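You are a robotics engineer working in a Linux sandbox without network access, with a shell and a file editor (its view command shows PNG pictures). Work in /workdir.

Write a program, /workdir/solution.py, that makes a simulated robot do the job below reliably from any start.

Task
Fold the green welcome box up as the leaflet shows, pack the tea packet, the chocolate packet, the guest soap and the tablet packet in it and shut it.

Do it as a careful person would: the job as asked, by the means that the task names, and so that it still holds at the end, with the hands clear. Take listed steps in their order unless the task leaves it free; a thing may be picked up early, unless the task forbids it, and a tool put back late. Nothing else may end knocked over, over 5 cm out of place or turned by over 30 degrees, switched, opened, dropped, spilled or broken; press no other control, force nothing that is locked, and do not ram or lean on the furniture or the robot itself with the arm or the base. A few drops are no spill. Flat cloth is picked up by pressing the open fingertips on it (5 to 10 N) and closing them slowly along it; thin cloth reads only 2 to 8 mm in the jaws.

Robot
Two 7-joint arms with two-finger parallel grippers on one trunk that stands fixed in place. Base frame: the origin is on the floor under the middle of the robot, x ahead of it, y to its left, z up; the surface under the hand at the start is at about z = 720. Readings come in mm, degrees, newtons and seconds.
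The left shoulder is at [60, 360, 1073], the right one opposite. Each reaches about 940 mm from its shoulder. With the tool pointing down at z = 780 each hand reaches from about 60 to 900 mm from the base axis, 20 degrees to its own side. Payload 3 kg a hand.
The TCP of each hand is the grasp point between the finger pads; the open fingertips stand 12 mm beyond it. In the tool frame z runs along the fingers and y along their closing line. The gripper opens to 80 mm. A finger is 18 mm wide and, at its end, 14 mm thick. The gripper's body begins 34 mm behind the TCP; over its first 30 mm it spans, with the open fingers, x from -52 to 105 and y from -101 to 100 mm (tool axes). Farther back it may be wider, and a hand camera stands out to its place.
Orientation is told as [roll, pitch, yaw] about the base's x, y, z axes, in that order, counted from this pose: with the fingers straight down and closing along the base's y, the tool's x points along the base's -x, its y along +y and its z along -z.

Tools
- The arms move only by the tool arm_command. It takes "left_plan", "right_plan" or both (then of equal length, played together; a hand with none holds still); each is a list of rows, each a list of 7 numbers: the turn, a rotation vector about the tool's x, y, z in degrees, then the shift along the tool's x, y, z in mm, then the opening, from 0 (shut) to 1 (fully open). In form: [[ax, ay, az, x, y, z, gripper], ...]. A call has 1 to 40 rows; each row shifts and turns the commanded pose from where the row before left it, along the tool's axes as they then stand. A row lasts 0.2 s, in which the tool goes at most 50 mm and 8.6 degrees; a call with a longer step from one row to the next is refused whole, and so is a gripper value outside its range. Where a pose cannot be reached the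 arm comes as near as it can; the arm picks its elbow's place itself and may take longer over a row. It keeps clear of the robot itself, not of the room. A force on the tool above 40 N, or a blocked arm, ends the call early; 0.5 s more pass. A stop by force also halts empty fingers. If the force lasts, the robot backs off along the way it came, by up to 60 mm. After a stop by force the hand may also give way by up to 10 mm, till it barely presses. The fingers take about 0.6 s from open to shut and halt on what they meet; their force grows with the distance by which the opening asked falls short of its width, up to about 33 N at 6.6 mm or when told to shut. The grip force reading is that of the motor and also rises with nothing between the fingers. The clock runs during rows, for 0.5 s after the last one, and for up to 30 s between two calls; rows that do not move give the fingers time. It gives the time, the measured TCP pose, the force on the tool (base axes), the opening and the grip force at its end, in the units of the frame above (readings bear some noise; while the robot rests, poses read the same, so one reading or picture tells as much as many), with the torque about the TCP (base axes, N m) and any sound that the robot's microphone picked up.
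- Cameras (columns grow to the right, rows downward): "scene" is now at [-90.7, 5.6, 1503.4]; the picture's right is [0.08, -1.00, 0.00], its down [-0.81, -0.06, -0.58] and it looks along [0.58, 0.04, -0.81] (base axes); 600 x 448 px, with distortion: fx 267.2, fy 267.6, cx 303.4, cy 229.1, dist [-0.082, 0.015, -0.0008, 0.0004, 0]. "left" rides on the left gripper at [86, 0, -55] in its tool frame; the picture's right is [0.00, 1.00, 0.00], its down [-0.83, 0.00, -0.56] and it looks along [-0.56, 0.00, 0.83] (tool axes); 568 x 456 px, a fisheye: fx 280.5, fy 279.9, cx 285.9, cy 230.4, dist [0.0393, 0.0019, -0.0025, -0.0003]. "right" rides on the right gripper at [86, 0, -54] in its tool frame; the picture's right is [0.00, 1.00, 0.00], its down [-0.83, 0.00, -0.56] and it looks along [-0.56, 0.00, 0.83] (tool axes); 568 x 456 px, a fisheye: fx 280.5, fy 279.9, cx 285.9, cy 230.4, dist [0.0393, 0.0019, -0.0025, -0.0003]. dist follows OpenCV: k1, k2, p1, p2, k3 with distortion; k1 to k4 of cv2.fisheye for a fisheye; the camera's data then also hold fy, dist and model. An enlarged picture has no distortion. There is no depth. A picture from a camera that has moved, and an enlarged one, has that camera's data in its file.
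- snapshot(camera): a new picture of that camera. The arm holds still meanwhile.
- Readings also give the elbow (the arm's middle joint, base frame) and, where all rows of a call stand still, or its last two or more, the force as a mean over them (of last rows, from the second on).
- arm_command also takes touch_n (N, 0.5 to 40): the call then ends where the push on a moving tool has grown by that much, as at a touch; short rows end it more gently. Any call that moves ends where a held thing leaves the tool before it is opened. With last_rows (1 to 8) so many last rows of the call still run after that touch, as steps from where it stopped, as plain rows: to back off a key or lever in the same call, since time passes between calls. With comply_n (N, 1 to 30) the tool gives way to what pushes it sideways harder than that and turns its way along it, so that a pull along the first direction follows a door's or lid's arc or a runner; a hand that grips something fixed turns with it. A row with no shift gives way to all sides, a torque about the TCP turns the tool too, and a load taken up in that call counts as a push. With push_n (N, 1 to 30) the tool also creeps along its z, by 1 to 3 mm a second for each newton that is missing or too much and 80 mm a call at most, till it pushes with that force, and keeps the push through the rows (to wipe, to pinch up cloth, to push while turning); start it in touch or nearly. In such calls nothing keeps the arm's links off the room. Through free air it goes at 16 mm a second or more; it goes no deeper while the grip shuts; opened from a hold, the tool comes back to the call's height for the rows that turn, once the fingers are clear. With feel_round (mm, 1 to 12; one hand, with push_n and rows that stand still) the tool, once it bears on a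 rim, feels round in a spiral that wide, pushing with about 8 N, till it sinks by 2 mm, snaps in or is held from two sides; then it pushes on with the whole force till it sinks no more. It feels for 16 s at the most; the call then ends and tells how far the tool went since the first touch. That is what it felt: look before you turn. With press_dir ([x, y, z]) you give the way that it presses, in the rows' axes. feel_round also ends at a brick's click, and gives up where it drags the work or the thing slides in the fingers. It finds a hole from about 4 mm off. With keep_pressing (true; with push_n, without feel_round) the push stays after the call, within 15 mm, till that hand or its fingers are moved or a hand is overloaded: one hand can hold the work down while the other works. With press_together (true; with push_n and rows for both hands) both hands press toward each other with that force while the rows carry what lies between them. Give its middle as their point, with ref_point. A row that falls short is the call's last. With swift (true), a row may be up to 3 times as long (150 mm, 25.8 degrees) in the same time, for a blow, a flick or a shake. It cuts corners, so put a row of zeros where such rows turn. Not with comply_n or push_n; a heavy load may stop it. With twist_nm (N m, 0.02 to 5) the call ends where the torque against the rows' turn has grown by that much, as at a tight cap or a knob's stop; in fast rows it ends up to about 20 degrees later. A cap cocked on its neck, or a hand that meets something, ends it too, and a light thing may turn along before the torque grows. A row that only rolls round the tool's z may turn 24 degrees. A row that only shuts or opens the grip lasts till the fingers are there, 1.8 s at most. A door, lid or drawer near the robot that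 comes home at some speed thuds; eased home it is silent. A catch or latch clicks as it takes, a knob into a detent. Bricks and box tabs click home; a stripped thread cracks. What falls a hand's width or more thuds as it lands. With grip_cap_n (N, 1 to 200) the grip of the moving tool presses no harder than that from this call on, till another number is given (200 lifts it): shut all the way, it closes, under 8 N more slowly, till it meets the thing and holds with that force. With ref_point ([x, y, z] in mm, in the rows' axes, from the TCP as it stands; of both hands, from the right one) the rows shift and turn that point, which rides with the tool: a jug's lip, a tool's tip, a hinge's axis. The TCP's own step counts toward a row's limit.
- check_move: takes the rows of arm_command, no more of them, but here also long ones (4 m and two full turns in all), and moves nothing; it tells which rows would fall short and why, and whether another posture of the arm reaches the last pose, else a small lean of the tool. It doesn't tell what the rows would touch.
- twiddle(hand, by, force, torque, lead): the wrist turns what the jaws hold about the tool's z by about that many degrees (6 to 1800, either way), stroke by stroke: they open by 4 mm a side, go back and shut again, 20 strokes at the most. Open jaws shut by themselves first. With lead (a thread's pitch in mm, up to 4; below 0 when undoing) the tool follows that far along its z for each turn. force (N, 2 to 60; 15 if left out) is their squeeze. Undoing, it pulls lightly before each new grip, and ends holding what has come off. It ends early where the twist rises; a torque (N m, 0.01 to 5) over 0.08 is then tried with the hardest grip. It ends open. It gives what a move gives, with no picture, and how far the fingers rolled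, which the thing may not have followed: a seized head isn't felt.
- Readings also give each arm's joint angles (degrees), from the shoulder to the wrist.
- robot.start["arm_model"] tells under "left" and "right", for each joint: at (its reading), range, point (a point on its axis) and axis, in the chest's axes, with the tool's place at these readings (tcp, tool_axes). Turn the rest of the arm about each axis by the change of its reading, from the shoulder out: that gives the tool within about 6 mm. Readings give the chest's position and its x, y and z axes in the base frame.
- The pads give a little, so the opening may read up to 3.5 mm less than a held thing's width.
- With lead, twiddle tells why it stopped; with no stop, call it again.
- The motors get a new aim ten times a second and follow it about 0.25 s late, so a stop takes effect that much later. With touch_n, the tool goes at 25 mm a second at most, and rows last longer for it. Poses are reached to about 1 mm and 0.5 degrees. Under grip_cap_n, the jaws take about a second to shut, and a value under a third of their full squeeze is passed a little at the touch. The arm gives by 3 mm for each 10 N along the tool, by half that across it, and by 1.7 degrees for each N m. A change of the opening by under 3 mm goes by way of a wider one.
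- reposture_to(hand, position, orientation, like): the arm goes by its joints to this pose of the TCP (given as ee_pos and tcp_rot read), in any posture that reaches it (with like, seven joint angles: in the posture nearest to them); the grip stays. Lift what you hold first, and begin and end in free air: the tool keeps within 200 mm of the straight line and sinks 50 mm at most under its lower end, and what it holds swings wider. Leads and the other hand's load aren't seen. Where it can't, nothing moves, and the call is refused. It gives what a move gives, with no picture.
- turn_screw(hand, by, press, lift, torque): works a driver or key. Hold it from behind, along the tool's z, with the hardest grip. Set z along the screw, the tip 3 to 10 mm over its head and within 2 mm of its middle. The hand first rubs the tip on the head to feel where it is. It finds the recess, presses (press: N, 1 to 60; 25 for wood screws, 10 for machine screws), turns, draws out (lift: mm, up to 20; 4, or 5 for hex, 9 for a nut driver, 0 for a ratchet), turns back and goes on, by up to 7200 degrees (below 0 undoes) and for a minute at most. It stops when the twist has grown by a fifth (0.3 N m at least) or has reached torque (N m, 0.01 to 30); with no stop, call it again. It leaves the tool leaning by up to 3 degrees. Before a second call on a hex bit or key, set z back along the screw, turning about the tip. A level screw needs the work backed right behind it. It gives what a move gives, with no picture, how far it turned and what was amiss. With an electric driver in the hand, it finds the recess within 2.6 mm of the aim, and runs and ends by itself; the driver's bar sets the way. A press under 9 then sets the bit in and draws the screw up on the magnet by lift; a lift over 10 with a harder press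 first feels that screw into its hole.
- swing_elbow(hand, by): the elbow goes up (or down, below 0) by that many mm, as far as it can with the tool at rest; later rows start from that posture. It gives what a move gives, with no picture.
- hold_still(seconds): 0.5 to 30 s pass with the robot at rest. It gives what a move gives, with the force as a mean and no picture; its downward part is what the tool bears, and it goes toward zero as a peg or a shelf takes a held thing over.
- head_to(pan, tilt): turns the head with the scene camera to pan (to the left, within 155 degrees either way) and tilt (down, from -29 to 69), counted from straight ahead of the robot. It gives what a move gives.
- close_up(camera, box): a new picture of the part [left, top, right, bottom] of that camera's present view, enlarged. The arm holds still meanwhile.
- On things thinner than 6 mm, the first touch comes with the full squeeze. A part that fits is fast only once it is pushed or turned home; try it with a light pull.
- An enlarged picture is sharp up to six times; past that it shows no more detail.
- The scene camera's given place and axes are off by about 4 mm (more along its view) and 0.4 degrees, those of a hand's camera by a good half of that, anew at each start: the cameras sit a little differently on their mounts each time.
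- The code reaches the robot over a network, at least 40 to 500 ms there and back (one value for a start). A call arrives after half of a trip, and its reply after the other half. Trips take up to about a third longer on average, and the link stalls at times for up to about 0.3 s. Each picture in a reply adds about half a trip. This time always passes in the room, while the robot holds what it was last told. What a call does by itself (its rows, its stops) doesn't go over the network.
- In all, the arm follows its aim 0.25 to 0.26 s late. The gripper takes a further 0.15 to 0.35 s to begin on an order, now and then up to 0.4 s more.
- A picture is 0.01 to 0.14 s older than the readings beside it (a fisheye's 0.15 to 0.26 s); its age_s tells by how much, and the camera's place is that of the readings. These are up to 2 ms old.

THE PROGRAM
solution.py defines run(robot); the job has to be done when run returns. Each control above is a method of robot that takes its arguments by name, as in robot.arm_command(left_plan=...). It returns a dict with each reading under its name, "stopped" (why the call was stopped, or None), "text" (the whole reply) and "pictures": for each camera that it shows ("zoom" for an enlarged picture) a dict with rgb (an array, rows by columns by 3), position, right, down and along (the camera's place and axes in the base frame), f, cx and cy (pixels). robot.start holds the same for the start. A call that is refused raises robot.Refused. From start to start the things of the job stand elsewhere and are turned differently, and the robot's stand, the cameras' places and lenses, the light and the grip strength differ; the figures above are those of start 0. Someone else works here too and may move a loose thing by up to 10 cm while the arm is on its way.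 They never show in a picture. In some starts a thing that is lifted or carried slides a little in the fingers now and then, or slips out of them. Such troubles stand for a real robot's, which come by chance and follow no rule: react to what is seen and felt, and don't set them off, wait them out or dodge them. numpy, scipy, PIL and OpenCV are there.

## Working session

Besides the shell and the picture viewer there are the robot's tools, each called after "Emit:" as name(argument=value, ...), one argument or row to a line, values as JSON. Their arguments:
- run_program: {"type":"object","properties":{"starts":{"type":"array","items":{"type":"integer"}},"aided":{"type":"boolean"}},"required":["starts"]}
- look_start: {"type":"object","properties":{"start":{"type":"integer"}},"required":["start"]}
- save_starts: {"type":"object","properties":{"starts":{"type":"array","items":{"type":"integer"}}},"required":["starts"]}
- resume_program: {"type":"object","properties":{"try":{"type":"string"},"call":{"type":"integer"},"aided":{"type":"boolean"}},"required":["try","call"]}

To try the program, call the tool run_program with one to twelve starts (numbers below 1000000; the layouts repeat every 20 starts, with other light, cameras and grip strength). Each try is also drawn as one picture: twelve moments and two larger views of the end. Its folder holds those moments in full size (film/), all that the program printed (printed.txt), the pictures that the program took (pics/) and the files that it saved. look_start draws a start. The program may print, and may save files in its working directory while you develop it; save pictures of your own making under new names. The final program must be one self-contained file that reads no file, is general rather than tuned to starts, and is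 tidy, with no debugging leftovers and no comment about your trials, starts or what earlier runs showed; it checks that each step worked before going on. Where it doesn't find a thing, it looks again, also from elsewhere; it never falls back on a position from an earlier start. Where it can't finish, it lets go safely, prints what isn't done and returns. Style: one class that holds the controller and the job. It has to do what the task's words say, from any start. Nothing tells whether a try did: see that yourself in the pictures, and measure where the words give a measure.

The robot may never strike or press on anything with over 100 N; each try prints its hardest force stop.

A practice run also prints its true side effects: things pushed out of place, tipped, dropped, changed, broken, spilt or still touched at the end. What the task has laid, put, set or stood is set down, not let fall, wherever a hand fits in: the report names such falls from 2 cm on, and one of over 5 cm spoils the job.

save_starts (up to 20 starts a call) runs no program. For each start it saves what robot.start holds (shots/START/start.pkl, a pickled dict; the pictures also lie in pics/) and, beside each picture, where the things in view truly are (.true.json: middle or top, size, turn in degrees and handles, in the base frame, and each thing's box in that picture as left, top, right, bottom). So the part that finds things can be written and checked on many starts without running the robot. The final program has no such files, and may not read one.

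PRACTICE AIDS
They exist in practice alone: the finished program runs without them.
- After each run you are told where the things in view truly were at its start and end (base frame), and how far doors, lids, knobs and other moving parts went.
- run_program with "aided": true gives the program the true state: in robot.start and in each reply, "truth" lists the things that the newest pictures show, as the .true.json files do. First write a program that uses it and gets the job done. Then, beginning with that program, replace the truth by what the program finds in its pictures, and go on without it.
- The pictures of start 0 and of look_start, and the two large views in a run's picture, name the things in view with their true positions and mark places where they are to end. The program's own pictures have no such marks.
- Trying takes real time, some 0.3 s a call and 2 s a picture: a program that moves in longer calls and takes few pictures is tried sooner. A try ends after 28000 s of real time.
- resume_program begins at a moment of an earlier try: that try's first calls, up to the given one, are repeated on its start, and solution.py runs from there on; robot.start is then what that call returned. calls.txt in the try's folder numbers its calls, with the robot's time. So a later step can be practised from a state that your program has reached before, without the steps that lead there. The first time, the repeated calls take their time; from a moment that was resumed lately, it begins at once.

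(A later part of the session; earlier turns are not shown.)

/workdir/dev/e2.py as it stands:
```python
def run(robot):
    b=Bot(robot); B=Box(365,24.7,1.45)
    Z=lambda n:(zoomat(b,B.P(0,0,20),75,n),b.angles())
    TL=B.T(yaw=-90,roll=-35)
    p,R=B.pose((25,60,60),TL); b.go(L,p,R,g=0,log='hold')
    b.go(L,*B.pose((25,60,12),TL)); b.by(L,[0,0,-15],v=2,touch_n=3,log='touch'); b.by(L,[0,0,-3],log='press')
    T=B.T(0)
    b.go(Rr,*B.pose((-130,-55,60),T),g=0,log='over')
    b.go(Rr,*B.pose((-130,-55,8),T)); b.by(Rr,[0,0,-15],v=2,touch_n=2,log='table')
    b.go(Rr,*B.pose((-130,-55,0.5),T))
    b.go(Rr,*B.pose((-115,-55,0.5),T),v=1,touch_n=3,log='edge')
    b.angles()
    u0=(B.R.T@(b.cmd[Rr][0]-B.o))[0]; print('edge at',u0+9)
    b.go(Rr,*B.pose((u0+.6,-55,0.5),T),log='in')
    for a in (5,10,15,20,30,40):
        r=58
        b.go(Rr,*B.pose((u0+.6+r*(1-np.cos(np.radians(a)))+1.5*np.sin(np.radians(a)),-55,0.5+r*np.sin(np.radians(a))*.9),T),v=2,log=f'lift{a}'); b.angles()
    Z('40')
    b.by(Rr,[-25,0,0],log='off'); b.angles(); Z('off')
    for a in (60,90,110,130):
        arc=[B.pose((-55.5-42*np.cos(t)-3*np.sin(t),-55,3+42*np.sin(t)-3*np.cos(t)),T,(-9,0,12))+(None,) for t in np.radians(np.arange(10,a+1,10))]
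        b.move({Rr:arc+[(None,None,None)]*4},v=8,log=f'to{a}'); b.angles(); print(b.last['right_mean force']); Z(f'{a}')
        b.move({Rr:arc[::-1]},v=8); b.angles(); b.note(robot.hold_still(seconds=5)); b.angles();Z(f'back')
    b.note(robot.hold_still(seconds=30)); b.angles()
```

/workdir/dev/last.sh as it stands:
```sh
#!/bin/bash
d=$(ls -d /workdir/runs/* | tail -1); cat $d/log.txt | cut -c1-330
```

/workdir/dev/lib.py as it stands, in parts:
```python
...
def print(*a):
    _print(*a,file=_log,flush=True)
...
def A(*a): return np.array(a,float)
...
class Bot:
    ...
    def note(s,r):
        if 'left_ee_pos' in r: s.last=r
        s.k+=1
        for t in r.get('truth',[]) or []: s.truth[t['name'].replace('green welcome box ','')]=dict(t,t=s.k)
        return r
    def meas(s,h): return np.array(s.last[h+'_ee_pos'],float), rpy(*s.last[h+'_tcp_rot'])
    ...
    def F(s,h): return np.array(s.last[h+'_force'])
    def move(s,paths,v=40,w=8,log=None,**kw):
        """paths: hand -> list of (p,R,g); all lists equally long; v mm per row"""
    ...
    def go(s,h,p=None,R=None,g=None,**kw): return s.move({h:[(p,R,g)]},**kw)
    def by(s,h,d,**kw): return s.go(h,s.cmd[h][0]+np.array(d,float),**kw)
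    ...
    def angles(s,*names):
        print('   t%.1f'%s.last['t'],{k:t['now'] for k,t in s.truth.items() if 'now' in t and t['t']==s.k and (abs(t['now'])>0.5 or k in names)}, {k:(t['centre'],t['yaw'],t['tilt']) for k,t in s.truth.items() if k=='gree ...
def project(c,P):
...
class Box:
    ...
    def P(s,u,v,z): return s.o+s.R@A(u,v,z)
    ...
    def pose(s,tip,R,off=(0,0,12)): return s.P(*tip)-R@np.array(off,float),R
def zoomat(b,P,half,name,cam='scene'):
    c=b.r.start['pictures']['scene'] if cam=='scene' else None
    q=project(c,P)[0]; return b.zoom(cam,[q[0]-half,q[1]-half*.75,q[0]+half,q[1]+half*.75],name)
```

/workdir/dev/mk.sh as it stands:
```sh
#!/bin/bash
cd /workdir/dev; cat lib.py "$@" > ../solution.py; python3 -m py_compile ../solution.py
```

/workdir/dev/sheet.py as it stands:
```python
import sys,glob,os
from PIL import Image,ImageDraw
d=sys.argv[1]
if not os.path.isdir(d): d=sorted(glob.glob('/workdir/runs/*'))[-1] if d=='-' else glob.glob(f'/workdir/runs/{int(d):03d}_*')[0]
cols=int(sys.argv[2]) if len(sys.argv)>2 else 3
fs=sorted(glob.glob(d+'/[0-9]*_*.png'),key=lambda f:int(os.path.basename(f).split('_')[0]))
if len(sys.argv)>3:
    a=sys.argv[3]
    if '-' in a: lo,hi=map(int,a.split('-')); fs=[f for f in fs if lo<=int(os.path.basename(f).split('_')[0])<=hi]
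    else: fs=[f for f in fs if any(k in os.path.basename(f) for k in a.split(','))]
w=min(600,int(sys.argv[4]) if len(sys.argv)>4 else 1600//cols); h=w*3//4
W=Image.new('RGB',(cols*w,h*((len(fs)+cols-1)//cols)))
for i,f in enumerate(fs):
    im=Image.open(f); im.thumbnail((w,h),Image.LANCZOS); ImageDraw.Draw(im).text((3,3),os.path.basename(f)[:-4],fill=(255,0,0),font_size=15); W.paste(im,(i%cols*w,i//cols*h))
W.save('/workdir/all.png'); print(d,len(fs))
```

Emit:
run_program(
  starts=[0],
  aided=true,
)

```text
start 0: the program ran to its end; ended at 106 s after 40 calls; force stops 0; side effects: wb box is still touched; picture: runs/005_start0/film.png
truly, at the start (base frame, mm): green welcome box middle [365.0, 25.0, 721.0], turned -89.0 degrees; tea packet middle [620.0, 201.0, 731.0], turned 140.0 degrees; green welcome box inside top [369.0, 25.0, 723.0], turned -89.0 degrees; chocolate packet middle [545.0, 311.0, 728.0], turned -176.0 degrees; guest soap middle [633.0, -224.0, 729.0], turned -53.0 degrees; tablet packet middle [533.0, -238.0, 729.0], turned 161.0 degrees; green welcome box right lid wing middle [539.0, -80.0, 721.0], turned to 0.0 degrees (shut 90.0, open 0.0); green welcome box right back ear middle [453.0, -93.0, 721.0], turned to 0.0 degrees (shut 90.0, open 0.0); welcome box leaflet middle [800.0, -64.0, 853.0], turned -91.0 degrees; green welcome box right inner wall middle [370.0, -169.0, 721.0], turned to 0.0 degrees (shut 90.0, open 0.0); green welcome box left back ear middle [447.0, 147.0, 721.0], turned to 0.0 degrees (shut 90.0, open 0.0); green welcome box right wall top middle [369.0, -136.0, 721.0], turned to 0.0 degrees (shut 90.0, open 0.0); green welcome box left lid wing middle [533.0, 138.0, 721.0], turned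 to 0.0 degrees (shut 90.0, open 0.0); green welcome box left inner wall middle [360.0, 218.0, 721.0], turned to 0.0 degrees (shut 90.0, open 0.0); green welcome box left wall top middle [361.0, 185.0, 721.0], turned to 0.0 degrees (shut 90.0, open 0.0); green welcome box right outer wall middle [368.0, -103.0, 721.0], turned to -0.0 degrees (shut 90.0, open 0.0)
truly, at the end (base frame, mm): green welcome box middle [366.0, 24.0, 721.0], turned -89.0 degrees; tea packet middle [620.0, 201.0, 731.0], turned 140.0 degrees; green welcome box inside top [370.0, 25.0, 723.0], turned -89.0 degrees; chocolate packet middle [545.0, 311.0, 728.0], turned -176.0 degrees; guest soap middle [633.0, -224.0, 729.0], turned -53.0 degrees; tablet packet middle [533.0, -238.0, 729.0], turned 161.0 degrees; green welcome box front wall middle [280.0, 22.0, 721.0], turned to 0.0 degrees (shut 90.0, open 0.0); green welcome box left outer wall middle [362.0, 152.0, 721.0], turned to 0.0 degrees (shut 90.0, open 0.0); green welcome box right front ear middle [284.0, -98.0, 722.0], turned to 0.0 degrees (shut 90.0, open 0.0); green welcome box left back ear middle [447.0, 146.0, 722.0], turned to 0.0 degrees (shut 90.0, open 0.0); green welcome box back wall middle [452.0, 27.0, 721.0], turned to -0.0 degrees (shut 90.0, open 0.0); green welcome box left wall top middle [362.0, 185.0, 721.0], turned to -0.0 degrees (shut 90.0, open 0.0); green welcome box left front ear middle [278.0, 142.0, 721.0], turned to -0.0 degrees (shut 90.0, open 0.0); green welcome box left inner wall middle [361.0, 217.0, 721.0], turned to 0.0 degrees (shut 90.0, open 0.0); green welcome box right outer wall middle [369.0, -104.0, 721.0], turned to -0.0 degrees (shut 90.0, open 0.0); green welcome box right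 wall top middle [370.0, -136.0, 721.0], turned to -0.0 degrees (shut 90.0, open 0.0)
truly, parts that move: green welcome box right lid wing turns from 90 (shut) to 0 (open) degrees: 0 at the start, 0 to 0 on the way, 0 at the end; green welcome box right back ear turns from 90 (shut) to 0 (open) degrees: 0 at the start, 0 to 0 on the way, 0 at the end; green welcome box right inner wall turns from 90 (shut) to 0 (open) degrees: 0 at the start, 0 to 0 on the way, 0 at the end; green welcome box left back ear turns from 90 (shut) to 0 (open) degrees: 0 at the start, 0 to 0 on the way, 0 at the end; green welcome box right wall top turns from 90 (shut) to 0 (open) degrees: 0 at the start, 0 to 0 on the way, -0 at the end; green welcome box left lid wing turns from 90 (shut) to 0 (open) degrees: 0 at the start, 0 to 0 on the way, 0 at the end; green welcome box left inner wall turns from 90 (shut) to 0 (open) degrees: 0 at the start, 0 to 0 on the way, 0 at the end; green welcome box left wall top turns from 90 (shut) to 0 (open) degrees: 0 at the start, 0 to 0 on the way, -0 at the end
```

```bash
cd /workdir; python3 dev/sheet.py - 4; dev/last.sh
```

```text
/workdir/runs/005_start0 10
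t3.0 hold l [388.8  89.9 788.2] err[ 0.5 -2.3 -1.6] 0.2d F[-0.4  0.5  0.3] g0.0 
t5.4 touch l [388.7  92.2 738.2] err[0. 0. 0.] 0.0d F[0.8 0.  0.5] g0.0 stopped in row 4 (left hand): the force on the tool changed 
t6.2 press l [388.7  92.  738. ] err[ 0.  -0.2  2.8] 0.1d F[-0.6  0.5  8.6] g0.0 
t9.1 over r [235.5 -34.3 791.6] err[-0.9 -0.7 -0.4] 0.5d F[ 0.2  0.6 -0.5] g0.0 
t12.0 table r [236.2 -33.6 732.3] err[0. 0. 0.] 0.0d F[0.  1.4 1.3] g0.0 stopped in row 6 (right hand): the force on the tool changed
t14.7 edge r [239.9 -33.5 732.3] err[0. 0. 0.] 0.0d F[-0.1  0.7  0.6] g0.0 stopped in row 5 (right hand): the force on the tool changed
   t14.7 {} {'green welcome box': ([365.0, 25.0, 721.0], -89.0, 0)}
edge at -117.53266762310078
t15.5 in r [239.7 -32.8 732.5] err[-0.8  0.7  0. ] 0.4d F[0.6 0.6 0.1] g0.0 
t16.7 lift5 r [241.3 -33.9 736.8] err[ 0.4 -0.4 -0.2] 0.4d F[0.7 0.4 0.7] g0.0 
   t16.7 {} {'green welcome box': ([365.0, 25.0, 721.0], -89.0, 0)}
t18.0 lift10 r [241.2 -33.5 742.2] err[-0.4 -0.1  0.6] 0.4d F[-0.3  0.3  0.5] g0.0 
   t18.0 {} {'green welcome box': ([365.0, 25.0, 721.0], -89.0, 0)}
t19.2 lift15 r [243.7 -33.6 745.4] err[ 0.8 -0.2 -0.6] 0.4d F[ 0.  -0.3  0.4] g0.0 
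   t19.2 {} {'green welcome box': ([365.0, 25.0, 721.0], -89.0, 0)}
t20.4 lift20 r [244.9 -33.5 749.8] err[ 0.4 -0.1 -0.6] 0.4d F[ 0.5 -0.1  0.3] g0.0 
   t20.4 {} {'green welcome box': ([365.0, 25.0, 721.0], -89.0, 0)}
t22.1 lift30 r [248.9 -33.3 758.4] err[-0.1 -0.  -0.2] 0.4d F[-0.5 -0.4 -0.6] g0.0 
   t22.1 {} {'green welcome box': ([365.0, 25.0, 721.0], -89.0, 0)}
t23.7 lift40 r [255.1 -33.1 765.7] err[ 0.1  0.  -0.4] 0.4d F[ 0.2  0.2 -0.8] g0.0 
   t23.7 {} {'green welcome box': ([365.0, 25.0, 721.0], -89.0, 0)}
   t23.7 {} {'green welcome box': ([365.0, 25.0, 721.0], -89.0, 0)}
t24.9 off r [229.4 -33.7 766.7] err[-0.6 -0.6  0.6] 0.4d F[ 0.2 -0.4  0.1] g0.0 
   t24.9 {} {'green welcome box': ([365.0, 25.0, 721.0], -89.0, 0)}
   t24.9 {} {'green welcome box': ([365.0, 25.0, 721.0], -89.0, 0)}
t28.8 to60 r [277.8 -33.3 768.9] err[-0.5 -0.8 -1. ] 0.4d F[-0.3 -0.6  0.7] g0.0 
   t28.8 {} {'green welcome box': ([365.0, 25.0, 721.0], -89.0, 0)}
[0.23, -0.09, 0.01]
   t28.8 {} {'green welcome box': ([365.0, 25.0, 721.0], -89.0, 0)}
   t31.0 {} {'green welcome box': ([365.0, 25.0, 721.0], -89.0, 0)}
   t36.6 {} {'green welcome box': ([365.0, 25.0, 721.0], -89.0, 0)}
   t36.6 {} {'green welcome box': ([365.0, 25.0, 721.0], -89.0, 0)}
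t40.2 to90 r [298.5 -31.8 775.5] err[-0.4  0.2 -1.5] 0.4d F[ 0.2 -0.2  0. ] g0.0 
   t40.2 {} {'green welcome box': ([365.0, 25.0, 721.0], -89.0, 0)}
[0.01, -0.12, -0.3]
   t40.2 {} {'green welcome box': ([365.0, 25.0, 721.0], -89.0, 0)}
   t43.0 {} {'green welcome box': ([365.0, 25.0, 722.0], -89.0, 0)}
   t48.6 {} {'green welcome box': ([365.0, 25.0, 721.0], -89.0, 0)}
   t48.6 {} {'green welcome box': ([365.0, 25.0, 721.0], -89.0, 0)}
t52.6 to110 r [313.8 -32.6 774.4] err[ 0.3 -1.  -1.1] 0.4d F[-0.7  0.5  0.3] g0.0 
   t52.6 {} {'green welcome box': ([365.0, 25.0, 721.0], -89.0, 0)}
[0.15, -0.01, 0.28]
   t52.6 {} {'green welcome box': ([365.0, 25.0, 721.0], -89.0, 0)}
   t55.8 {} {'green welcome box': ([365.0, 25.0, 721.0], -89.0, 0)}
   t61.4 {} {'green welcome box': ([365.0, 25.0, 721.0], -89.0, 0)}
   t61.4 {} {'green welcome box': ([365.0, 25.0, 721.0], -89.0, 0)}
t65.8 to130 r [326.1 -32.4 768.4] err[-0.5 -1.1 -0.7] 0.4d F[ 0.7  0.2 -1.5] g0.0 
   t65.8 {} {'green welcome box': ([365.0, 25.0, 721.0], -89.0, 0)}
[0.04, 0.12, -0.16]
   t65.8 {} {'green welcome box': ([365.0, 25.0, 721.0], -89.0, 0)}
   t69.4 {} {'green welcome box': ([366.0, 24.0, 721.0], -89.0, 0)}
   t75.0 {} {'green welcome box': ([366.0, 24.0, 721.0], -89.0, 0)}
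   t75.0 {} {'green welcome box': ([366.0, 24.0, 721.0], -89.0, 0)}
   t106.2 {} {'green welcome box': ([366.0, 24.0, 721.0], -89.0, 0)}
```

View /workdir/all.png

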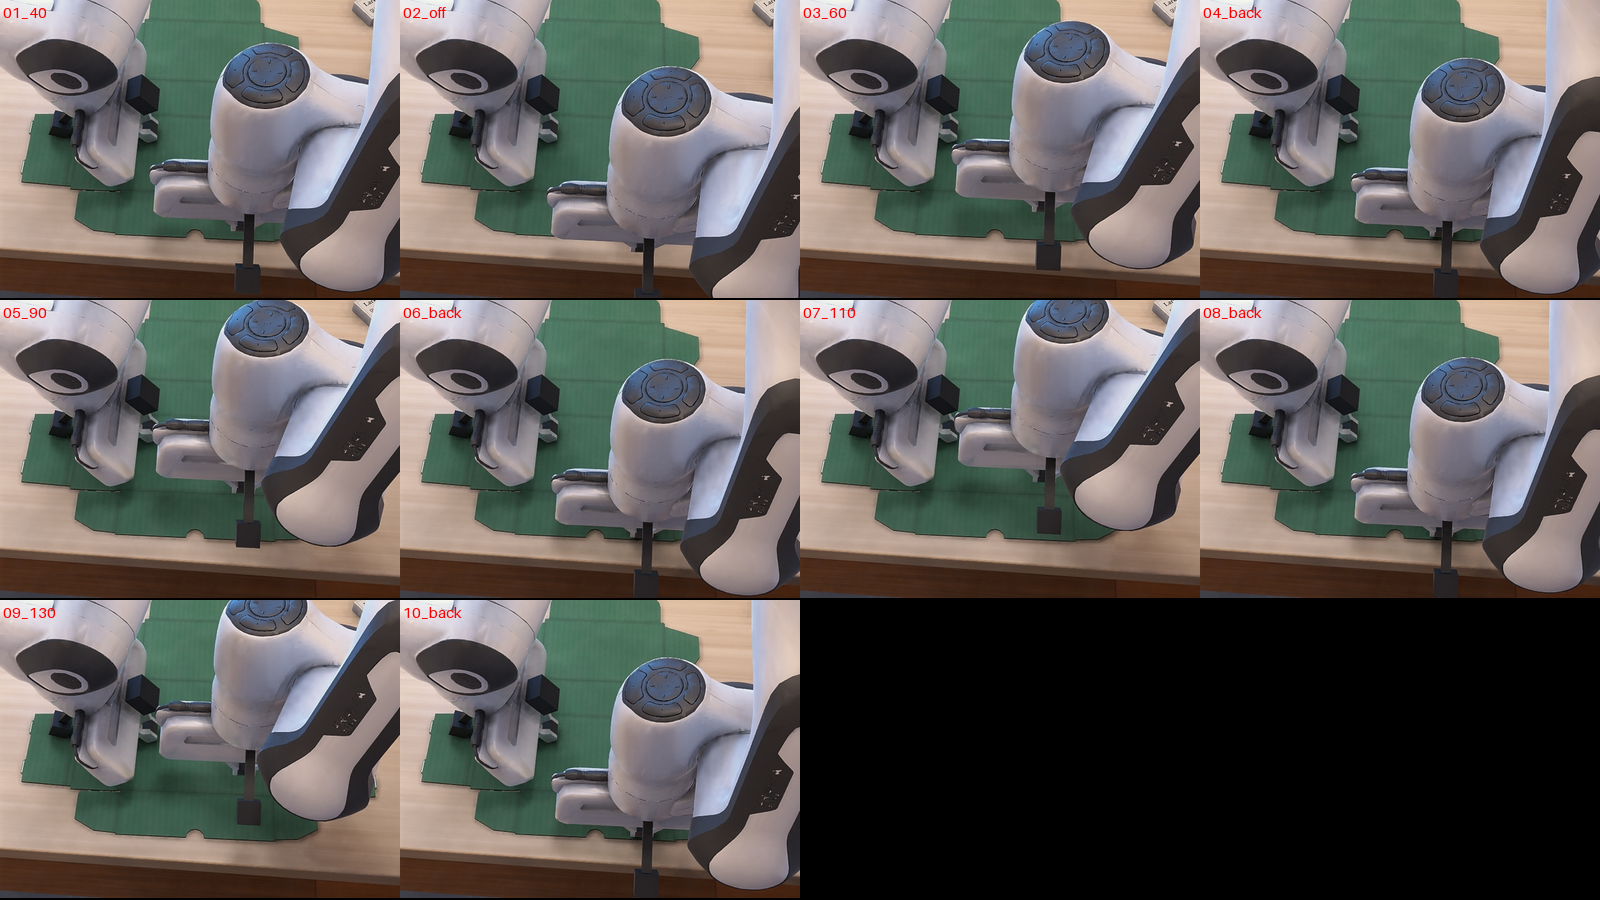

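```bash
cd /workdir/dev; python3 - <<'E'
s=open('e2.py').read()
s=s.replace("b.by(L,[0,0,-3],log='press')","b.by(L,[0,0,-5],log='press')")
s=s.replace("""b.by(Rr,[0,0,-15],v=2,touch_n=2,log='table')""","")
s=s.replace("b.go(Rr,*B.pose((-130,-55,0.5),T))","b.go(Rr,*B.pose((-130,-55,1.2),T),v=3,log='low');b.go(Rr,log='low')")
s=s.replace("b.go(Rr,*B.pose((-115,-55,0.5),T),v=1,touch_n=3,log='edge')","""for u in (-125,-124,-123,-122,-121):
        b.go(Rr,*B.pose((u,-55,1.2),T),v=1,log=f'u{u}')
        if b.F(Rr)[0]<-4: break""")
s=s.replace("u0+.6,-55,0.5","u0,-55,1.2").replace("u0+.6+","u0+").replace(",0.5+r*",",1.2+r*")
s=s.replace("b.angles(); b.note(robot.hold_still(seconds=5)); b.angles();Z(f'back')","b.angles(); b.note(robot.hold_still(seconds=5)); b.angles()").replace("Z=lambda n:(zoomat(b,B.P(0,0,20),75,n),b.angles())","Z=lambda n:(zoomat(b,B.P(0,0,20),75,n))")
open('e2.py','w').write(s)
s=open('lib.py').read()
s=s.replace("{k:(t['centre'],t['yaw'],t['tilt']) for k,t in s.truth.items() if k=='green welcome box' and t['t']==s.k})","*[(*t['centre'],t['yaw'],t['tilt']) for k,t in s.truth.items() if k=='green welcome box' and t['t']==s.k])")
open('lib.py','w').write(s)
E
./mk.sh e2.py
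```

```text
(no output)
```

Emit:
run_program(
  starts=[0],
  aided=true,
)

```text
start 0: the program ran to its end; ended at 107 s after 40 calls; force stops 0; side effects: wb box is still touched; wb box left inner is still touched; picture: runs/006_start0/film.png
truly, at the start (base frame, mm): green welcome box middle [365.0, 25.0, 721.0], turned -89.0 degrees; tea packet middle [620.0, 201.0, 731.0], turned 140.0 degrees; green welcome box inside top [369.0, 25.0, 723.0], turned -89.0 degrees; chocolate packet middle [545.0, 311.0, 728.0], turned -176.0 degrees; guest soap middle [633.0, -224.0, 729.0], turned -53.0 degrees; tablet packet middle [533.0, -238.0, 729.0], turned 161.0 degrees; green welcome box right lid wing middle [539.0, -80.0, 721.0], turned to 0.0 degrees (shut 90.0, open 0.0); green welcome box right back ear middle [453.0, -93.0, 721.0], turned to 0.0 degrees (shut 90.0, open 0.0); welcome box leaflet middle [800.0, -64.0, 853.0], turned -91.0 degrees; green welcome box right inner wall middle [370.0, -169.0, 721.0], turned to 0.0 degrees (shut 90.0, open 0.0); green welcome box left back ear middle [447.0, 147.0, 721.0], turned to 0.0 degrees (shut 90.0, open 0.0); green welcome box right wall top middle [369.0, -136.0, 721.0], turned to 0.0 degrees (shut 90.0, open 0.0); green welcome box left lid wing middle [533.0, 138.0, 721.0], turned to 0.0 degrees (shut 90.0, open 0.0); green welcome box left inner wall middle [360.0, 218.0, 721.0], turned to 0.0 degrees (shut 90.0, open 0.0); green welcome box left wall top middle [361.0, 185.0, 721.0], turned to 0.0 degrees (shut 90.0, open 0.0); green welcome box right outer wall middle [368.0, -103.0, 721.0], turned to -0.0 degrees (shut 90.0, open 0.0)
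truly, at the end (base frame, mm): green welcome box middle [367.0, 24.0, 721.0], turned -88.0 degrees; tea packet middle [620.0, 201.0, 731.0], turned 140.0 degrees; green welcome box inside top [371.0, 24.0, 723.0], turned -88.0 degrees; chocolate packet middle [545.0, 311.0, 728.0], turned -176.0 degrees; guest soap middle [633.0, -224.0, 729.0], turned -53.0 degrees; tablet packet middle [533.0, -238.0, 729.0], turned 161.0 degrees; green welcome box front wall middle [282.0, 20.0, 722.0], turned to 0.4 degrees (shut 90.0, open 0.0); green welcome box left outer wall middle [362.0, 152.0, 721.0], turned to 0.0 degrees (shut 90.0, open 0.0); green welcome box right front ear middle [288.0, -99.0, 722.0], turned to -0.0 degrees (shut 90.0, open 0.0); green welcome box left back ear middle [447.0, 147.0, 722.0], turned to 0.0 degrees (shut 90.0, open 0.0); green welcome box back wall middle [453.0, 28.0, 721.0], turned to 0.0 degrees (shut 90.0, open 0.0); green welcome box left wall top middle [361.0, 185.0, 722.0], turned to -0.0 degrees (shut 90.0, open 0.0); green welcome box left front ear middle [278.0, 140.0, 722.0], turned to 0.0 degrees (shut 90.0, open 0.0); green welcome box left inner wall middle [359.0, 217.0, 722.0], turned to 0.0 degrees (shut 90.0, open 0.0); green welcome box right outer wall middle [373.0, -104.0, 722.0], turned to 0.0 degrees (shut 90.0, open 0.0); green welcome box left lid wing middle [534.0, 140.0, 721.0], turned to 0.0 degrees (shut 90.0, open 0.0)
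truly, parts that move: green welcome box right lid wing turns from 90 (shut) to 0 (open) degrees: 0 at the start, 0 to 0 on the way, 0 at the end; green welcome box right back ear turns from 90 (shut) to 0 (open) degrees: 0 at the start, 0 to 0 on the way, 0 at the end; green welcome box right inner wall turns from 90 (shut) to 0 (open) degrees: 0 at the start, 0 to 0 on the way, 0 at the end; green welcome box left back ear turns from 90 (shut) to 0 (open) degrees: 0 at the start, 0 to 0 on the way, 0 at the end; green welcome box right wall top turns from 90 (shut) to 0 (open) degrees: 0 at the start, 0 to 0 on the way, -0 at the end; green welcome box left lid wing turns from 90 (shut) to 0 (open) degrees: 0 at the start, 0 to 0 on the way, 0 at the end; green welcome box left inner wall turns from 90 (shut) to 0 (open) degrees: 0 at the start, 0 to 0 on the way, 0 at the end; green welcome box left wall top turns from 90 (shut) to 0 (open) degrees: 0 at the start, 0 to 0 on the way, -0 at the end
```

```bash
cd /workdir; python3 dev/sheet.py - 3 1-9 400; dev/last.sh
```

```text
/workdir/runs/006_start0 6
t3.0 hold l [389.2  90.6 787.5] err[ 0.9 -1.6 -2.3] 0.3d F[-0.1  0.9  0.1] g0.0 
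t5.4 touch l [388.9  92.5 738.3] err[0. 0. 0.] 0.0d F[0.9 0.  0.5] g0.0 stopped in row 4 (left hand): the force on the tool changed 
t6.2 press l [389.   91.9 737.8] err[ 0.1 -0.6  4.5] 0.1d F[-2.8 -0.8 15.4] g0.0 
t9.4 over r [235.1 -33.8 791. ] err[-1.3 -0.2 -1. ] 0.1d F[-0.1 -0.3 -0.7] g0.0 
t11.7 low r [235.9 -34.2 732.7] err[-0.5 -0.6 -0.5] 0.1d F[-0.1  1.4  1.3] g0.0 
t12.5 low r [236.1 -34.3 732.7] err[-0.3 -0.7 -0.5] 0.2d F[-0.2  0.4  0.5] g0.0 
t14.2 u-125 r [240.9 -33.2 732.9] err[-0.5  0.2 -0.3] 0.2d F[-0.4  0.1 -0.1] g0.0 
t15.0 u-124 r [241.7 -33.2 732.8] err[-0.7  0.2 -0.4] 0.2d F[ 0.   0.5 -0.5] g0.0 
t15.8 u-123 r [242.3 -33.5 732.9] err[-1.1 -0.1 -0.3] 0.1d F[-2.1  0.1 -0.4] g0.0 
t16.7 u-122 r [243.4 -33.5 732.9] err[-1.  -0.1 -0.3] 0.0d F[-3.1 -0.7  0.9] g0.0 
t17.5 u-121 r [244.6 -34.  733. ] err[-0.8 -0.7 -0.2] 0.1d F[-5.  -1.8  1.1] g0.0 
   t17.5 {} (367.0, 24.0, 721.0, -88.0, 0)
edge at -112.00000000000001
t18.4 in r [244.7 -34.  733. ] err[-0.7 -0.7 -0.2] 0.1d F[-5.4 -2.4  0.5] g0.0 
t19.6 lift5 r [244.7 -34.  737.2] err[-1.1 -0.7 -0.5] 0.0d F[-2.6 -0.5 -0.3] g0.0 
   t19.6 {'front wall': 3.6} (367.0, 24.0, 721.0, -88.0, 0)
t20.9 lift10 r [246.6 -32.9 742.4] err[0.  0.4 0.1] 0.2d F[-0.3  0.4 -1. ] g0.0 
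   t20.9 {} (367.0, 24.0, 721.0, -88.0, 0)
t22.1 lift15 r [247.6 -33.2 746.5] err[-0.2  0.1 -0.2] 0.1d F[0.  0.4 0.3] g0.0 
   t22.1 {} (367.0, 24.0, 721.0, -88.0, 0)
t23.4 lift20 r [249.3 -32.9 750.9] err[-0.1  0.3 -0.2] 0.2d F[-0.2 -0.8  0. ] g0.0 
   t23.4 {} (367.0, 24.0, 721.0, -88.0, 0)
t25.0 lift30 r [253.8 -32.9 758.5] err[-0.1  0.2 -0.8] 0.1d F[-0.1  0.1 -1. ] g0.0 
   t25.0 {} (367.0, 24.0, 721.0, -88.0, 0)
t26.6 lift40 r [259.6 -32.9 766.5] err[-0.4  0.1 -0.3] 0.2d F[ 0.1 -0.1 -0.4] g0.0 
   t26.6 {} (367.0, 24.0, 721.0, -88.0, 0)
t27.8 off r [234.9 -33.7 766.5] err[-0.1 -0.7 -0.3] 0.3d F[-0.7 -0.5 -0.4] g0.0 
   t27.8 {} (367.0, 24.0, 721.0, -88.0, 0)
t31.5 to60 r [278.3 -32.2 768.7] err[-0.   0.3 -1.2] 0.2d F[ 0.6  0.6 -0.5] g0.0 
   t31.5 {} (367.0, 24.0, 721.0, -88.0, 0)
[-0.21, 0.08, 0.17]
   t33.6 {} (367.0, 24.0, 721.0, -88.0, 0)
   t39.3 {} (367.0, 24.0, 721.0, -88.0, 0)
t42.5 to90 r [298.5 -32.2 777.2] err[-0.4 -0.2  0.2] 0.2d F[-0.2  0.1  0.2] g0.0 
   t42.5 {} (367.0, 24.0, 721.0, -88.0, 0)
[-0.07, -0.18, 0.11]
   t45.2 {} (367.0, 24.0, 721.0, -88.0, 0)
   t50.8 {} (367.0, 24.0, 721.0, -88.0, 0)
t54.5 to110 r [312.4 -32.  775.3] err[-1.1 -0.4 -0.2] 0.2d F[ 1.2 -0.2  0. ] g0.0 
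   t54.5 {} (367.0, 24.0, 721.0, -88.0, 0)
[-0.17, -0.03, -0.2]
   t57.6 {} (367.0, 24.0, 721.0, -88.0, 0)
   t63.2 {} (367.0, 24.0, 721.0, -88.0, 0)
t67.3 to130 r [326.7 -31.7 768.5] err[ 0.1 -0.4 -0.6] 0.2d F[-0.3 -0.9 -0.2] g0.0 
   t67.3 {} (367.0, 24.0, 721.0, -88.0, 0)
[-0.06, -0.06, 0.19]
   t70.9 {} (367.0, 24.0, 721.0, -88.0, 0)
   t76.5 {} (367.0, 24.0, 721.0, -88.0, 0)
   t107.1 {} (367.0, 24.0, 721.0, -88.0, 0)
```

```bash
cd /workdir/dev; cat > e3.py <<'E'
def run(robot):
    b=Bot(robot); B=Box(365,24.7,1.45)
    Z=lambda n:(zoomat(b,B.P(0,0,20),75,n))
    TL=B.T(yaw=-90,roll=-25)
    b.go(L,*B.pose((5,75,60),TL),g=.9,log='hold')
    b.go(L,*B.pose((5,75,12),TL)); b.by(L,[0,0,-15],v=2,touch_n=3,log='touch'); b.by(L,[0,0,-7],log='press')
    T=B.T(0); v=-45
    b.go(Rr,*B.pose((-130,v,60),T),g=0,log='over')
    b.go(Rr,*B.pose((-127,v,8),T)); b.go(Rr,*B.pose((-127,v,1.2),T),v=3,log='low')
    b.go(Rr,*B.pose((-118,v,1.2),T),v=1,touch_n=3,log='edge'); b.angles()
    try:
        b.move({Rr:[(None,None,None)]*4},push_n=5,press_dir=[-1,0,0],log='push'); b.angles()
        for k in range(5):
            b.by(Rr,[0,0,4],v=1,push_n=5,press_dir=[-1,0,0],log='up'); b.angles()
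    except robot.Refused as e: print(e); return
    Z('up')
    for a in (60,90,110,130):
        arc=[B.pose((-55.5-42*np.cos(t)-3*np.sin(t),v,3+42*np.sin(t)-3*np.cos(t)),T,(-9,0,12))+(None,) for t in np.radians(np.arange(20,a+1,10))]
        b.move({Rr:arc+[(None,None,None)]*8},v=8,log=f'to{a}'); b.angles(); print(b.last['right_mean force']); Z(f'{a}')
        b.move({Rr:arc[::-1]},v=8); b.angles(); b.note(robot.hold_still(seconds=5)); b.angles()
    b.note(robot.hold_still(seconds=30)); b.angles()
E
./mk.sh e3.py
```

```text
(no output)
```

Emit:
run_program(
  starts=[0],
  aided=true,
)

```text
start 0: the program ran to its end; ended at 104 s after 32 calls; force stops 0; side effects: wb box is still touched; picture: runs/007_start0/film.png
truly, at the start (base frame, mm): green welcome box middle [365.0, 25.0, 721.0], turned -89.0 degrees; tea packet middle [620.0, 201.0, 731.0], turned 140.0 degrees; green welcome box inside top [369.0, 25.0, 723.0], turned -89.0 degrees; chocolate packet middle [545.0, 311.0, 728.0], turned -176.0 degrees; guest soap middle [633.0, -224.0, 729.0], turned -53.0 degrees; tablet packet middle [533.0, -238.0, 729.0], turned 161.0 degrees; green welcome box right lid wing middle [539.0, -80.0, 721.0], turned to 0.0 degrees (shut 90.0, open 0.0); green welcome box right back ear middle [453.0, -93.0, 721.0], turned to 0.0 degrees (shut 90.0, open 0.0); welcome box leaflet middle [800.0, -64.0, 853.0], turned -91.0 degrees; green welcome box right inner wall middle [370.0, -169.0, 721.0], turned to 0.0 degrees (shut 90.0, open 0.0); green welcome box left back ear middle [447.0, 147.0, 721.0], turned to 0.0 degrees (shut 90.0, open 0.0); green welcome box right wall top middle [369.0, -136.0, 721.0], turned to 0.0 degrees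 (shut 90.0, open 0.0); green welcome box left lid wing middle [533.0, 138.0, 721.0], turned to 0.0 degrees (shut 90.0, open 0.0); green welcome box left inner wall middle [360.0, 218.0, 721.0], turned to 0.0 degrees (shut 90.0, open 0.0); green welcome box left wall top middle [361.0, 185.0, 721.0], turned to 0.0 degrees (shut 90.0, open 0.0); green welcome box right outer wall middle [368.0, -103.0, 721.0], turned to -0.0 degrees (shut 90.0, open 0.0)
truly, at the end (base frame, mm): green welcome box middle [371.0, 27.0, 721.0], turned -86.0 degrees; tea packet middle [620.0, 201.0, 731.0], turned 140.0 degrees; green welcome box inside top [375.0, 27.0, 723.0], turned -86.0 degrees; chocolate packet middle [545.0, 311.0, 728.0], turned -176.0 degrees; guest soap middle [633.0, -224.0, 729.0], turned -53.0 degrees; tablet packet middle [533.0, -238.0, 729.0], turned 161.0 degrees; green welcome box left outer wall middle [361.0, 155.0, 722.0], turned to 0.0 degrees (shut 90.0, open 0.0); green welcome box front wall middle [285.0, 20.0, 722.0], turned to 0.9 degrees (shut 90.0, open 0.0); green welcome box left wall top middle [358.0, 187.0, 722.0], turned to -0.0 degrees (shut 90.0, open 0.0); green welcome box right front ear middle [295.0, -99.0, 722.0], turned to -0.0 degrees (shut 90.0, open 0.0); green welcome box left back ear middle [446.0, 153.0, 722.0], turned to 0.0 degrees (shut 90.0, open 0.0); green welcome box left front ear middle [277.0, 140.0, 722.0], turned to 0.0 degrees (shut 90.0, open 0.0); green welcome box back wall middle [457.0, 33.0, 722.0], turned to -0.0 degrees (shut 90.0, open 0.0); green welcome box left inner wall middle [356.0, 219.0, 722.0], turned to -0.0 degrees (shut 90.0, open 0.0); green welcome box right outer wall middle [380.0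, -101.0, 722.0], turned to -0.0 degrees (shut 90.0, open 0.0); green welcome box right wall top middle [383.0, -133.0, 722.0], turned to -0.0 degrees (shut 90.0, open 0.0)
truly, parts that move: green welcome box right lid wing turns from 90 (shut) to 0 (open) degrees: 0 at the start, 0 to 0 on the way, 0 at the end; green welcome box right back ear turns from 90 (shut) to 0 (open) degrees: 0 at the start, 0 to 0 on the way, 0 at the end; green welcome box right inner wall turns from 90 (shut) to 0 (open) degrees: 0 at the start, 0 to 0 on the way, 0 at the end; green welcome box left back ear turns from 90 (shut) to 0 (open) degrees: 0 at the start, 0 to 0 on the way, 0 at the end; green welcome box right wall top turns from 90 (shut) to 0 (open) degrees: 0 at the start, 0 to 0 on the way, -0 at the end; green welcome box left lid wing turns from 90 (shut) to 0 (open) degrees: 0 at the start, 0 to 0 on the way, 0 at the end; green welcome box left inner wall turns from 90 (shut) to 0 (open) degrees: 0 at the start, 0 to 0 on the way, -0 at the end; green welcome box left wall top turns from 90 (shut) to 0 (open) degrees: 0 at the start, 0 to 0 on the way, -0 at the end
```

```bash
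cd /workdir; dev/last.sh
```

```text
t3.5 hold l [368.2 103.  788.9] err[ 0.2 -1.9 -2. ] 0.2d F[-0.1  0.7  0.2] g72.0 
t6.1 touch l [368.2 104.7 738. ] err[0. 0. 0.] 0.0d F[-0.8 -0.5  0.7] g72.0 stopped in row 5 (left hand): the force on the tool changed 
t7.0 press l [368.2 104.7 737.6] err[0.  0.  6.6] 0.1d F[-3.4  1.5 21.4] g72.1 
t10.0 over r [235.3 -24.7 790.7] err[-0.9 -1.1 -1.3] 0.1d F[ 0.3  0.2 -0.2] g0.1 
t12.3 low r [238.4 -23.8 732.8] err[-0.8 -0.3 -0.4] 0.2d F[ 0.8 -0.3 -0.1] g0.1 
t14.2 edge r [242.4 -23.  732.9] err[0. 0. 0.] 0.0d F[0.1 0.8 0.3] g0.1 stopped in row 6 (right hand): the force on the tool changed
   t14.2 {} (366.0, 25.0, 721.0, -88.0, 0)
t15.6 push r [246.2 -23.7 733. ] err[0. 0. 0.] 0.0d F[-1.2 -0.1  0.8] g0.1 
   t15.6 {} (368.0, 26.0, 721.0, -87.0, 0)
t17.1 up r [250.4 -23.1 737. ] err[0. 0. 0.] 0.0d F[0.6 0.6 0.1] g0.1 
   t17.1 {'front wall': 0.9} (371.0, 27.0, 721.0, -86.0, 0)
t18.5 up r [256.4 -22.5 740.8] err[0. 0. 0.] 0.0d F[ 0.7 -0.3 -0.4] g0.1 
   t18.5 {'front wall': 0.9} (371.0, 27.0, 721.0, -86.0, 0)
t19.9 up r [263.4 -22.6 744.6] err[0. 0. 0.] 0.0d F[ 0.4 -0.1  0. ] g0.1 
   t19.9 {'front wall': 0.9} (371.0, 27.0, 721.0, -86.0, 0)
t21.4 up r [269.5 -23.  749.3] err[0. 0. 0.] 0.0d F[-0.3  0.4  0.1] g0.1 
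   t21.4 {'front wall': 0.9} (371.0, 27.0, 721.0, -86.0, 0)
t22.8 up r [275.6 -23.  753.1] err[0. 0. 0.] 0.0d F[ 0.5 -0.4 -0.5] g0.1 
   t22.8 {'front wall': 0.9} (371.0, 27.0, 721.0, -86.0, 0)
t26.6 to60 r [277.8 -21.8 769.2] err[-0.3  0.7 -0.7] 0.3d F[-0.7 -0.4 -0.7] g0.1 
   t26.6 {'front wall': 0.9} (371.0, 27.0, 721.0, -86.0, 0)
[-0.12, -0.03, 0.04]
   t28.5 {'front wall': 0.9} (371.0, 27.0, 721.0, -86.0, 0)
   t34.1 {'front wall': 0.9} (371.0, 27.0, 721.0, -86.0, 0)
t38.0 to90 r [298.3 -21.9 776.9] err[-0.4  0.1 -0.1] 0.3d F[-0.3 -0.6  0.7] g0.1 
   t38.0 {'front wall': 0.9} (371.0, 27.0, 721.0, -86.0, 0)
[0.18, -0.06, -0.03]
   t40.5 {'front wall': 0.9} (371.0, 27.0, 721.0, -86.0, 0)
   t46.2 {'front wall': 0.9} (371.0, 27.0, 721.0, -86.0, 0)
t50.5 to110 r [313.7 -21.6 776.1] err[0.5 0.  0.6] 0.3d F[ 0.6 -0.5 -0.7] g0.1 
   t50.5 {'front wall': 0.9} (371.0, 27.0, 721.0, -86.0, 0)
[0.12, 0.11, -0.03]
   t53.5 {'front wall': 0.9} (371.0, 27.0, 721.0, -86.0, 0)
   t59.2 {'front wall': 0.9} (371.0, 27.0, 721.0, -86.0, 0)
t63.9 to130 r [325.3 -21.  769.1] err[-1.1  0.3 -0. ] 0.3d F[ 0.1  0.2 -0.4] g0.1 
   t63.9 {'front wall': 0.9} (371.0, 27.0, 721.0, -86.0, 0)
[-0.1, 0.09, 0.02]
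   t67.2 {'front wall': 0.9} (371.0, 27.0, 721.0, -86.0, 0)
   t73.0 {'front wall': 0.9} (371.0, 27.0, 721.0, -86.0, 0)
   t103.6 {'front wall': 0.9} (371.0, 27.0, 721.0, -86.0, 0)
```

```bash
cd /workdir/dev; cat >> lib.py <<'E'
def truebox(b):
    g=[t for k,t in b.truth.items() if 'axis' in t and k in('left outer wall','right outer wall') and t['t']==b.k]
    t=b.truth['green welcome box']; yaw=t['yaw']+90
    return Box(t['centre'][0],t['centre'][1],yaw)
def still(b,h,n=4,log='still'):
    b.move({h:[(None,None,None)]*n}); r=b.last
    print(log,'L',A(*r.get('left_mean force',[0])),'R',A(*r.get('right_mean force',[0])),b.meas(h)[0],'err',b.meas(h)[0]-b.cmd[h][0],'g',r[h+'_grip_width'])
E
cat > e4.py <<'E'
def run(robot):
    b=Bot(robot); B=Box(365,24.7,1.45)
    Z=lambda n:(zoomat(b,B.P(0,-60,20),75,n))
    TL=B.T(yaw=-90)
    b.go(L,*B.pose((0,60,60),TL),g=.5,log='hold')
    b.go(L,*B.pose((0,60,10),TL)); b.by(L,[0,0,-15],v=2,touch_n=3); b.by(L,[0,0,-6.5],log='press')
    T=B.T(0,roll=4); off=(0,-40,12)
    b.go(Rr,*B.pose((0,-226,60),T,off),g=1,log='over')
    b.go(Rr,*B.pose((0,-226,8),T,off)); b.by(Rr,[0,0,-15],v=2,touch_n=2,log='table'); b.by(Rr,[0,0,.4])
    b.by(Rr,B.R@A(0,5,0),v=2,log='near')
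    for k in range(8):
        b.by(Rr,B.R@A(0,1,0)); still(b,Rr); b.angles()
        if b.last['right_mean force'][1]<-6: break
    for k in range(12):
        b.by(Rr,B.R@A(0,.3+.1*k,3),v=1); still(b,Rr,log='up'); b.angles()
    Z('up')
E
./mk.sh e4.py
```

```text
(no output)
```

Emit:
run_program(
  starts=[0],
  aided=true,
)

```text
start 0: the program ran to its end; ended at 67 s after 50 calls; force stops 0; side effects: wb box is still touched; picture: runs/008_start0/film.png
truly, at the start (base frame, mm): green welcome box middle [365.0, 25.0, 721.0], turned -89.0 degrees; tea packet middle [620.0, 201.0, 731.0], turned 140.0 degrees; green welcome box inside top [369.0, 25.0, 723.0], turned -89.0 degrees; chocolate packet middle [545.0, 311.0, 728.0], turned -176.0 degrees; guest soap middle [633.0, -224.0, 729.0], turned -53.0 degrees; tablet packet middle [533.0, -238.0, 729.0], turned 161.0 degrees; green welcome box right lid wing middle [539.0, -80.0, 721.0], turned to 0.0 degrees (shut 90.0, open 0.0); green welcome box right back ear middle [453.0, -93.0, 721.0], turned to 0.0 degrees (shut 90.0, open 0.0); welcome box leaflet middle [800.0, -64.0, 853.0], turned -91.0 degrees; green welcome box right inner wall middle [370.0, -169.0, 721.0], turned to 0.0 degrees (shut 90.0, open 0.0); green welcome box left back ear middle [447.0, 147.0, 721.0], turned to 0.0 degrees (shut 90.0, open 0.0); green welcome box right wall top middle [369.0, -136.0, 721.0], turned to 0.0 degrees (shut 90.0, open 0.0); green welcome box left lid wing middle [533.0, 138.0, 721.0], turned to 0.0 degrees (shut 90.0, open 0.0); green welcome box left inner wall middle [360.0, 218.0, 721.0], turned to 0.0 degrees (shut 90.0, open 0.0); green welcome box left wall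 top middle [361.0, 185.0, 721.0], turned to 0.0 degrees (shut 90.0, open 0.0); green welcome box right outer wall middle [368.0, -103.0, 721.0], turned to -0.0 degrees (shut 90.0, open 0.0)
truly, at the end (base frame, mm): green welcome box middle [366.0, 33.0, 721.0], turned -90.0 degrees; tea packet middle [620.0, 201.0, 731.0], turned 140.0 degrees; green welcome box inside top [370.0, 33.0, 723.0], turned -90.0 degrees; chocolate packet middle [545.0, 311.0, 728.0], turned -176.0 degrees; guest soap middle [633.0, -224.0, 729.0], turned -53.0 degrees; tablet packet middle [533.0, -238.0, 729.0], turned 161.0 degrees; green welcome box right wall top middle [367.0, -128.0, 722.0], turned to -0.0 degrees (shut 90.0, open 0.0); green welcome box right inner wall middle [367.0, -160.0, 722.0], turned to -0.0 degrees (shut 90.0, open 0.0); green welcome box right outer wall middle [366.0, -95.0, 722.0], turned to 0.0 degrees (shut 90.0, open 0.0); green welcome box left outer wall middle [365.0, 161.0, 722.0], turned to 0.0 degrees (shut 90.0, open 0.0); green welcome box front wall middle [280.0, 33.0, 722.0], turned to 0.0 degrees (shut 90.0, open 0.0); green welcome box back wall middle [452.0, 34.0, 721.0], turned to 0.0 degrees (shut 90.0, open 0.0); green welcome box left front ear middle [280.0, 153.0, 722.0], turned to 0.0 degrees (shut 90.0, open 0.0); green welcome box right back ear middle [451.0, -86.0, 722.0], turned to 0.0 degrees (shut 90.0, open 0.0); green welcome box left wall top middle [364.0, 194.0, 722.0], turned to -0.0 degrees (shut 90.0, open 0.0); green welcome box left back ear middle [449.0, 154.0, 722.0], turned to 0.0 degrees (shut 90.0, open 0.0)
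truly, parts that move: green welcome box right lid wing turns from 90 (shut) to 0 (open) degrees: 0 at the start, 0 to 0 on the way, 0 at the end; green welcome box right back ear turns from 90 (shut) to 0 (open) degrees: 0 at the start, 0 to 0 on the way, 0 at the end; green welcome box right inner wall turns from 90 (shut) to 0 (open) degrees: 0 at the start, 0 to 0 on the way, -0 at the end; green welcome box left back ear turns from 90 (shut) to 0 (open) degrees: 0 at the start, 0 to 0 on the way, 0 at the end; green welcome box right wall top turns from 90 (shut) to 0 (open) degrees: 0 at the start, 0 to 0 on the way, -0 at the end; green welcome box left lid wing turns from 90 (shut) to 0 (open) degrees: 0 at the start, 0 to 0 on the way, 0 at the end; green welcome box left inner wall turns from 90 (shut) to 0 (open) degrees: 0 at the start, 0 to 0 on the way, -0 at the end; green welcome box left wall top turns from 90 (shut) to 0 (open) degrees: 0 at the start, 0 to 0 on the way, -0 at the end
```

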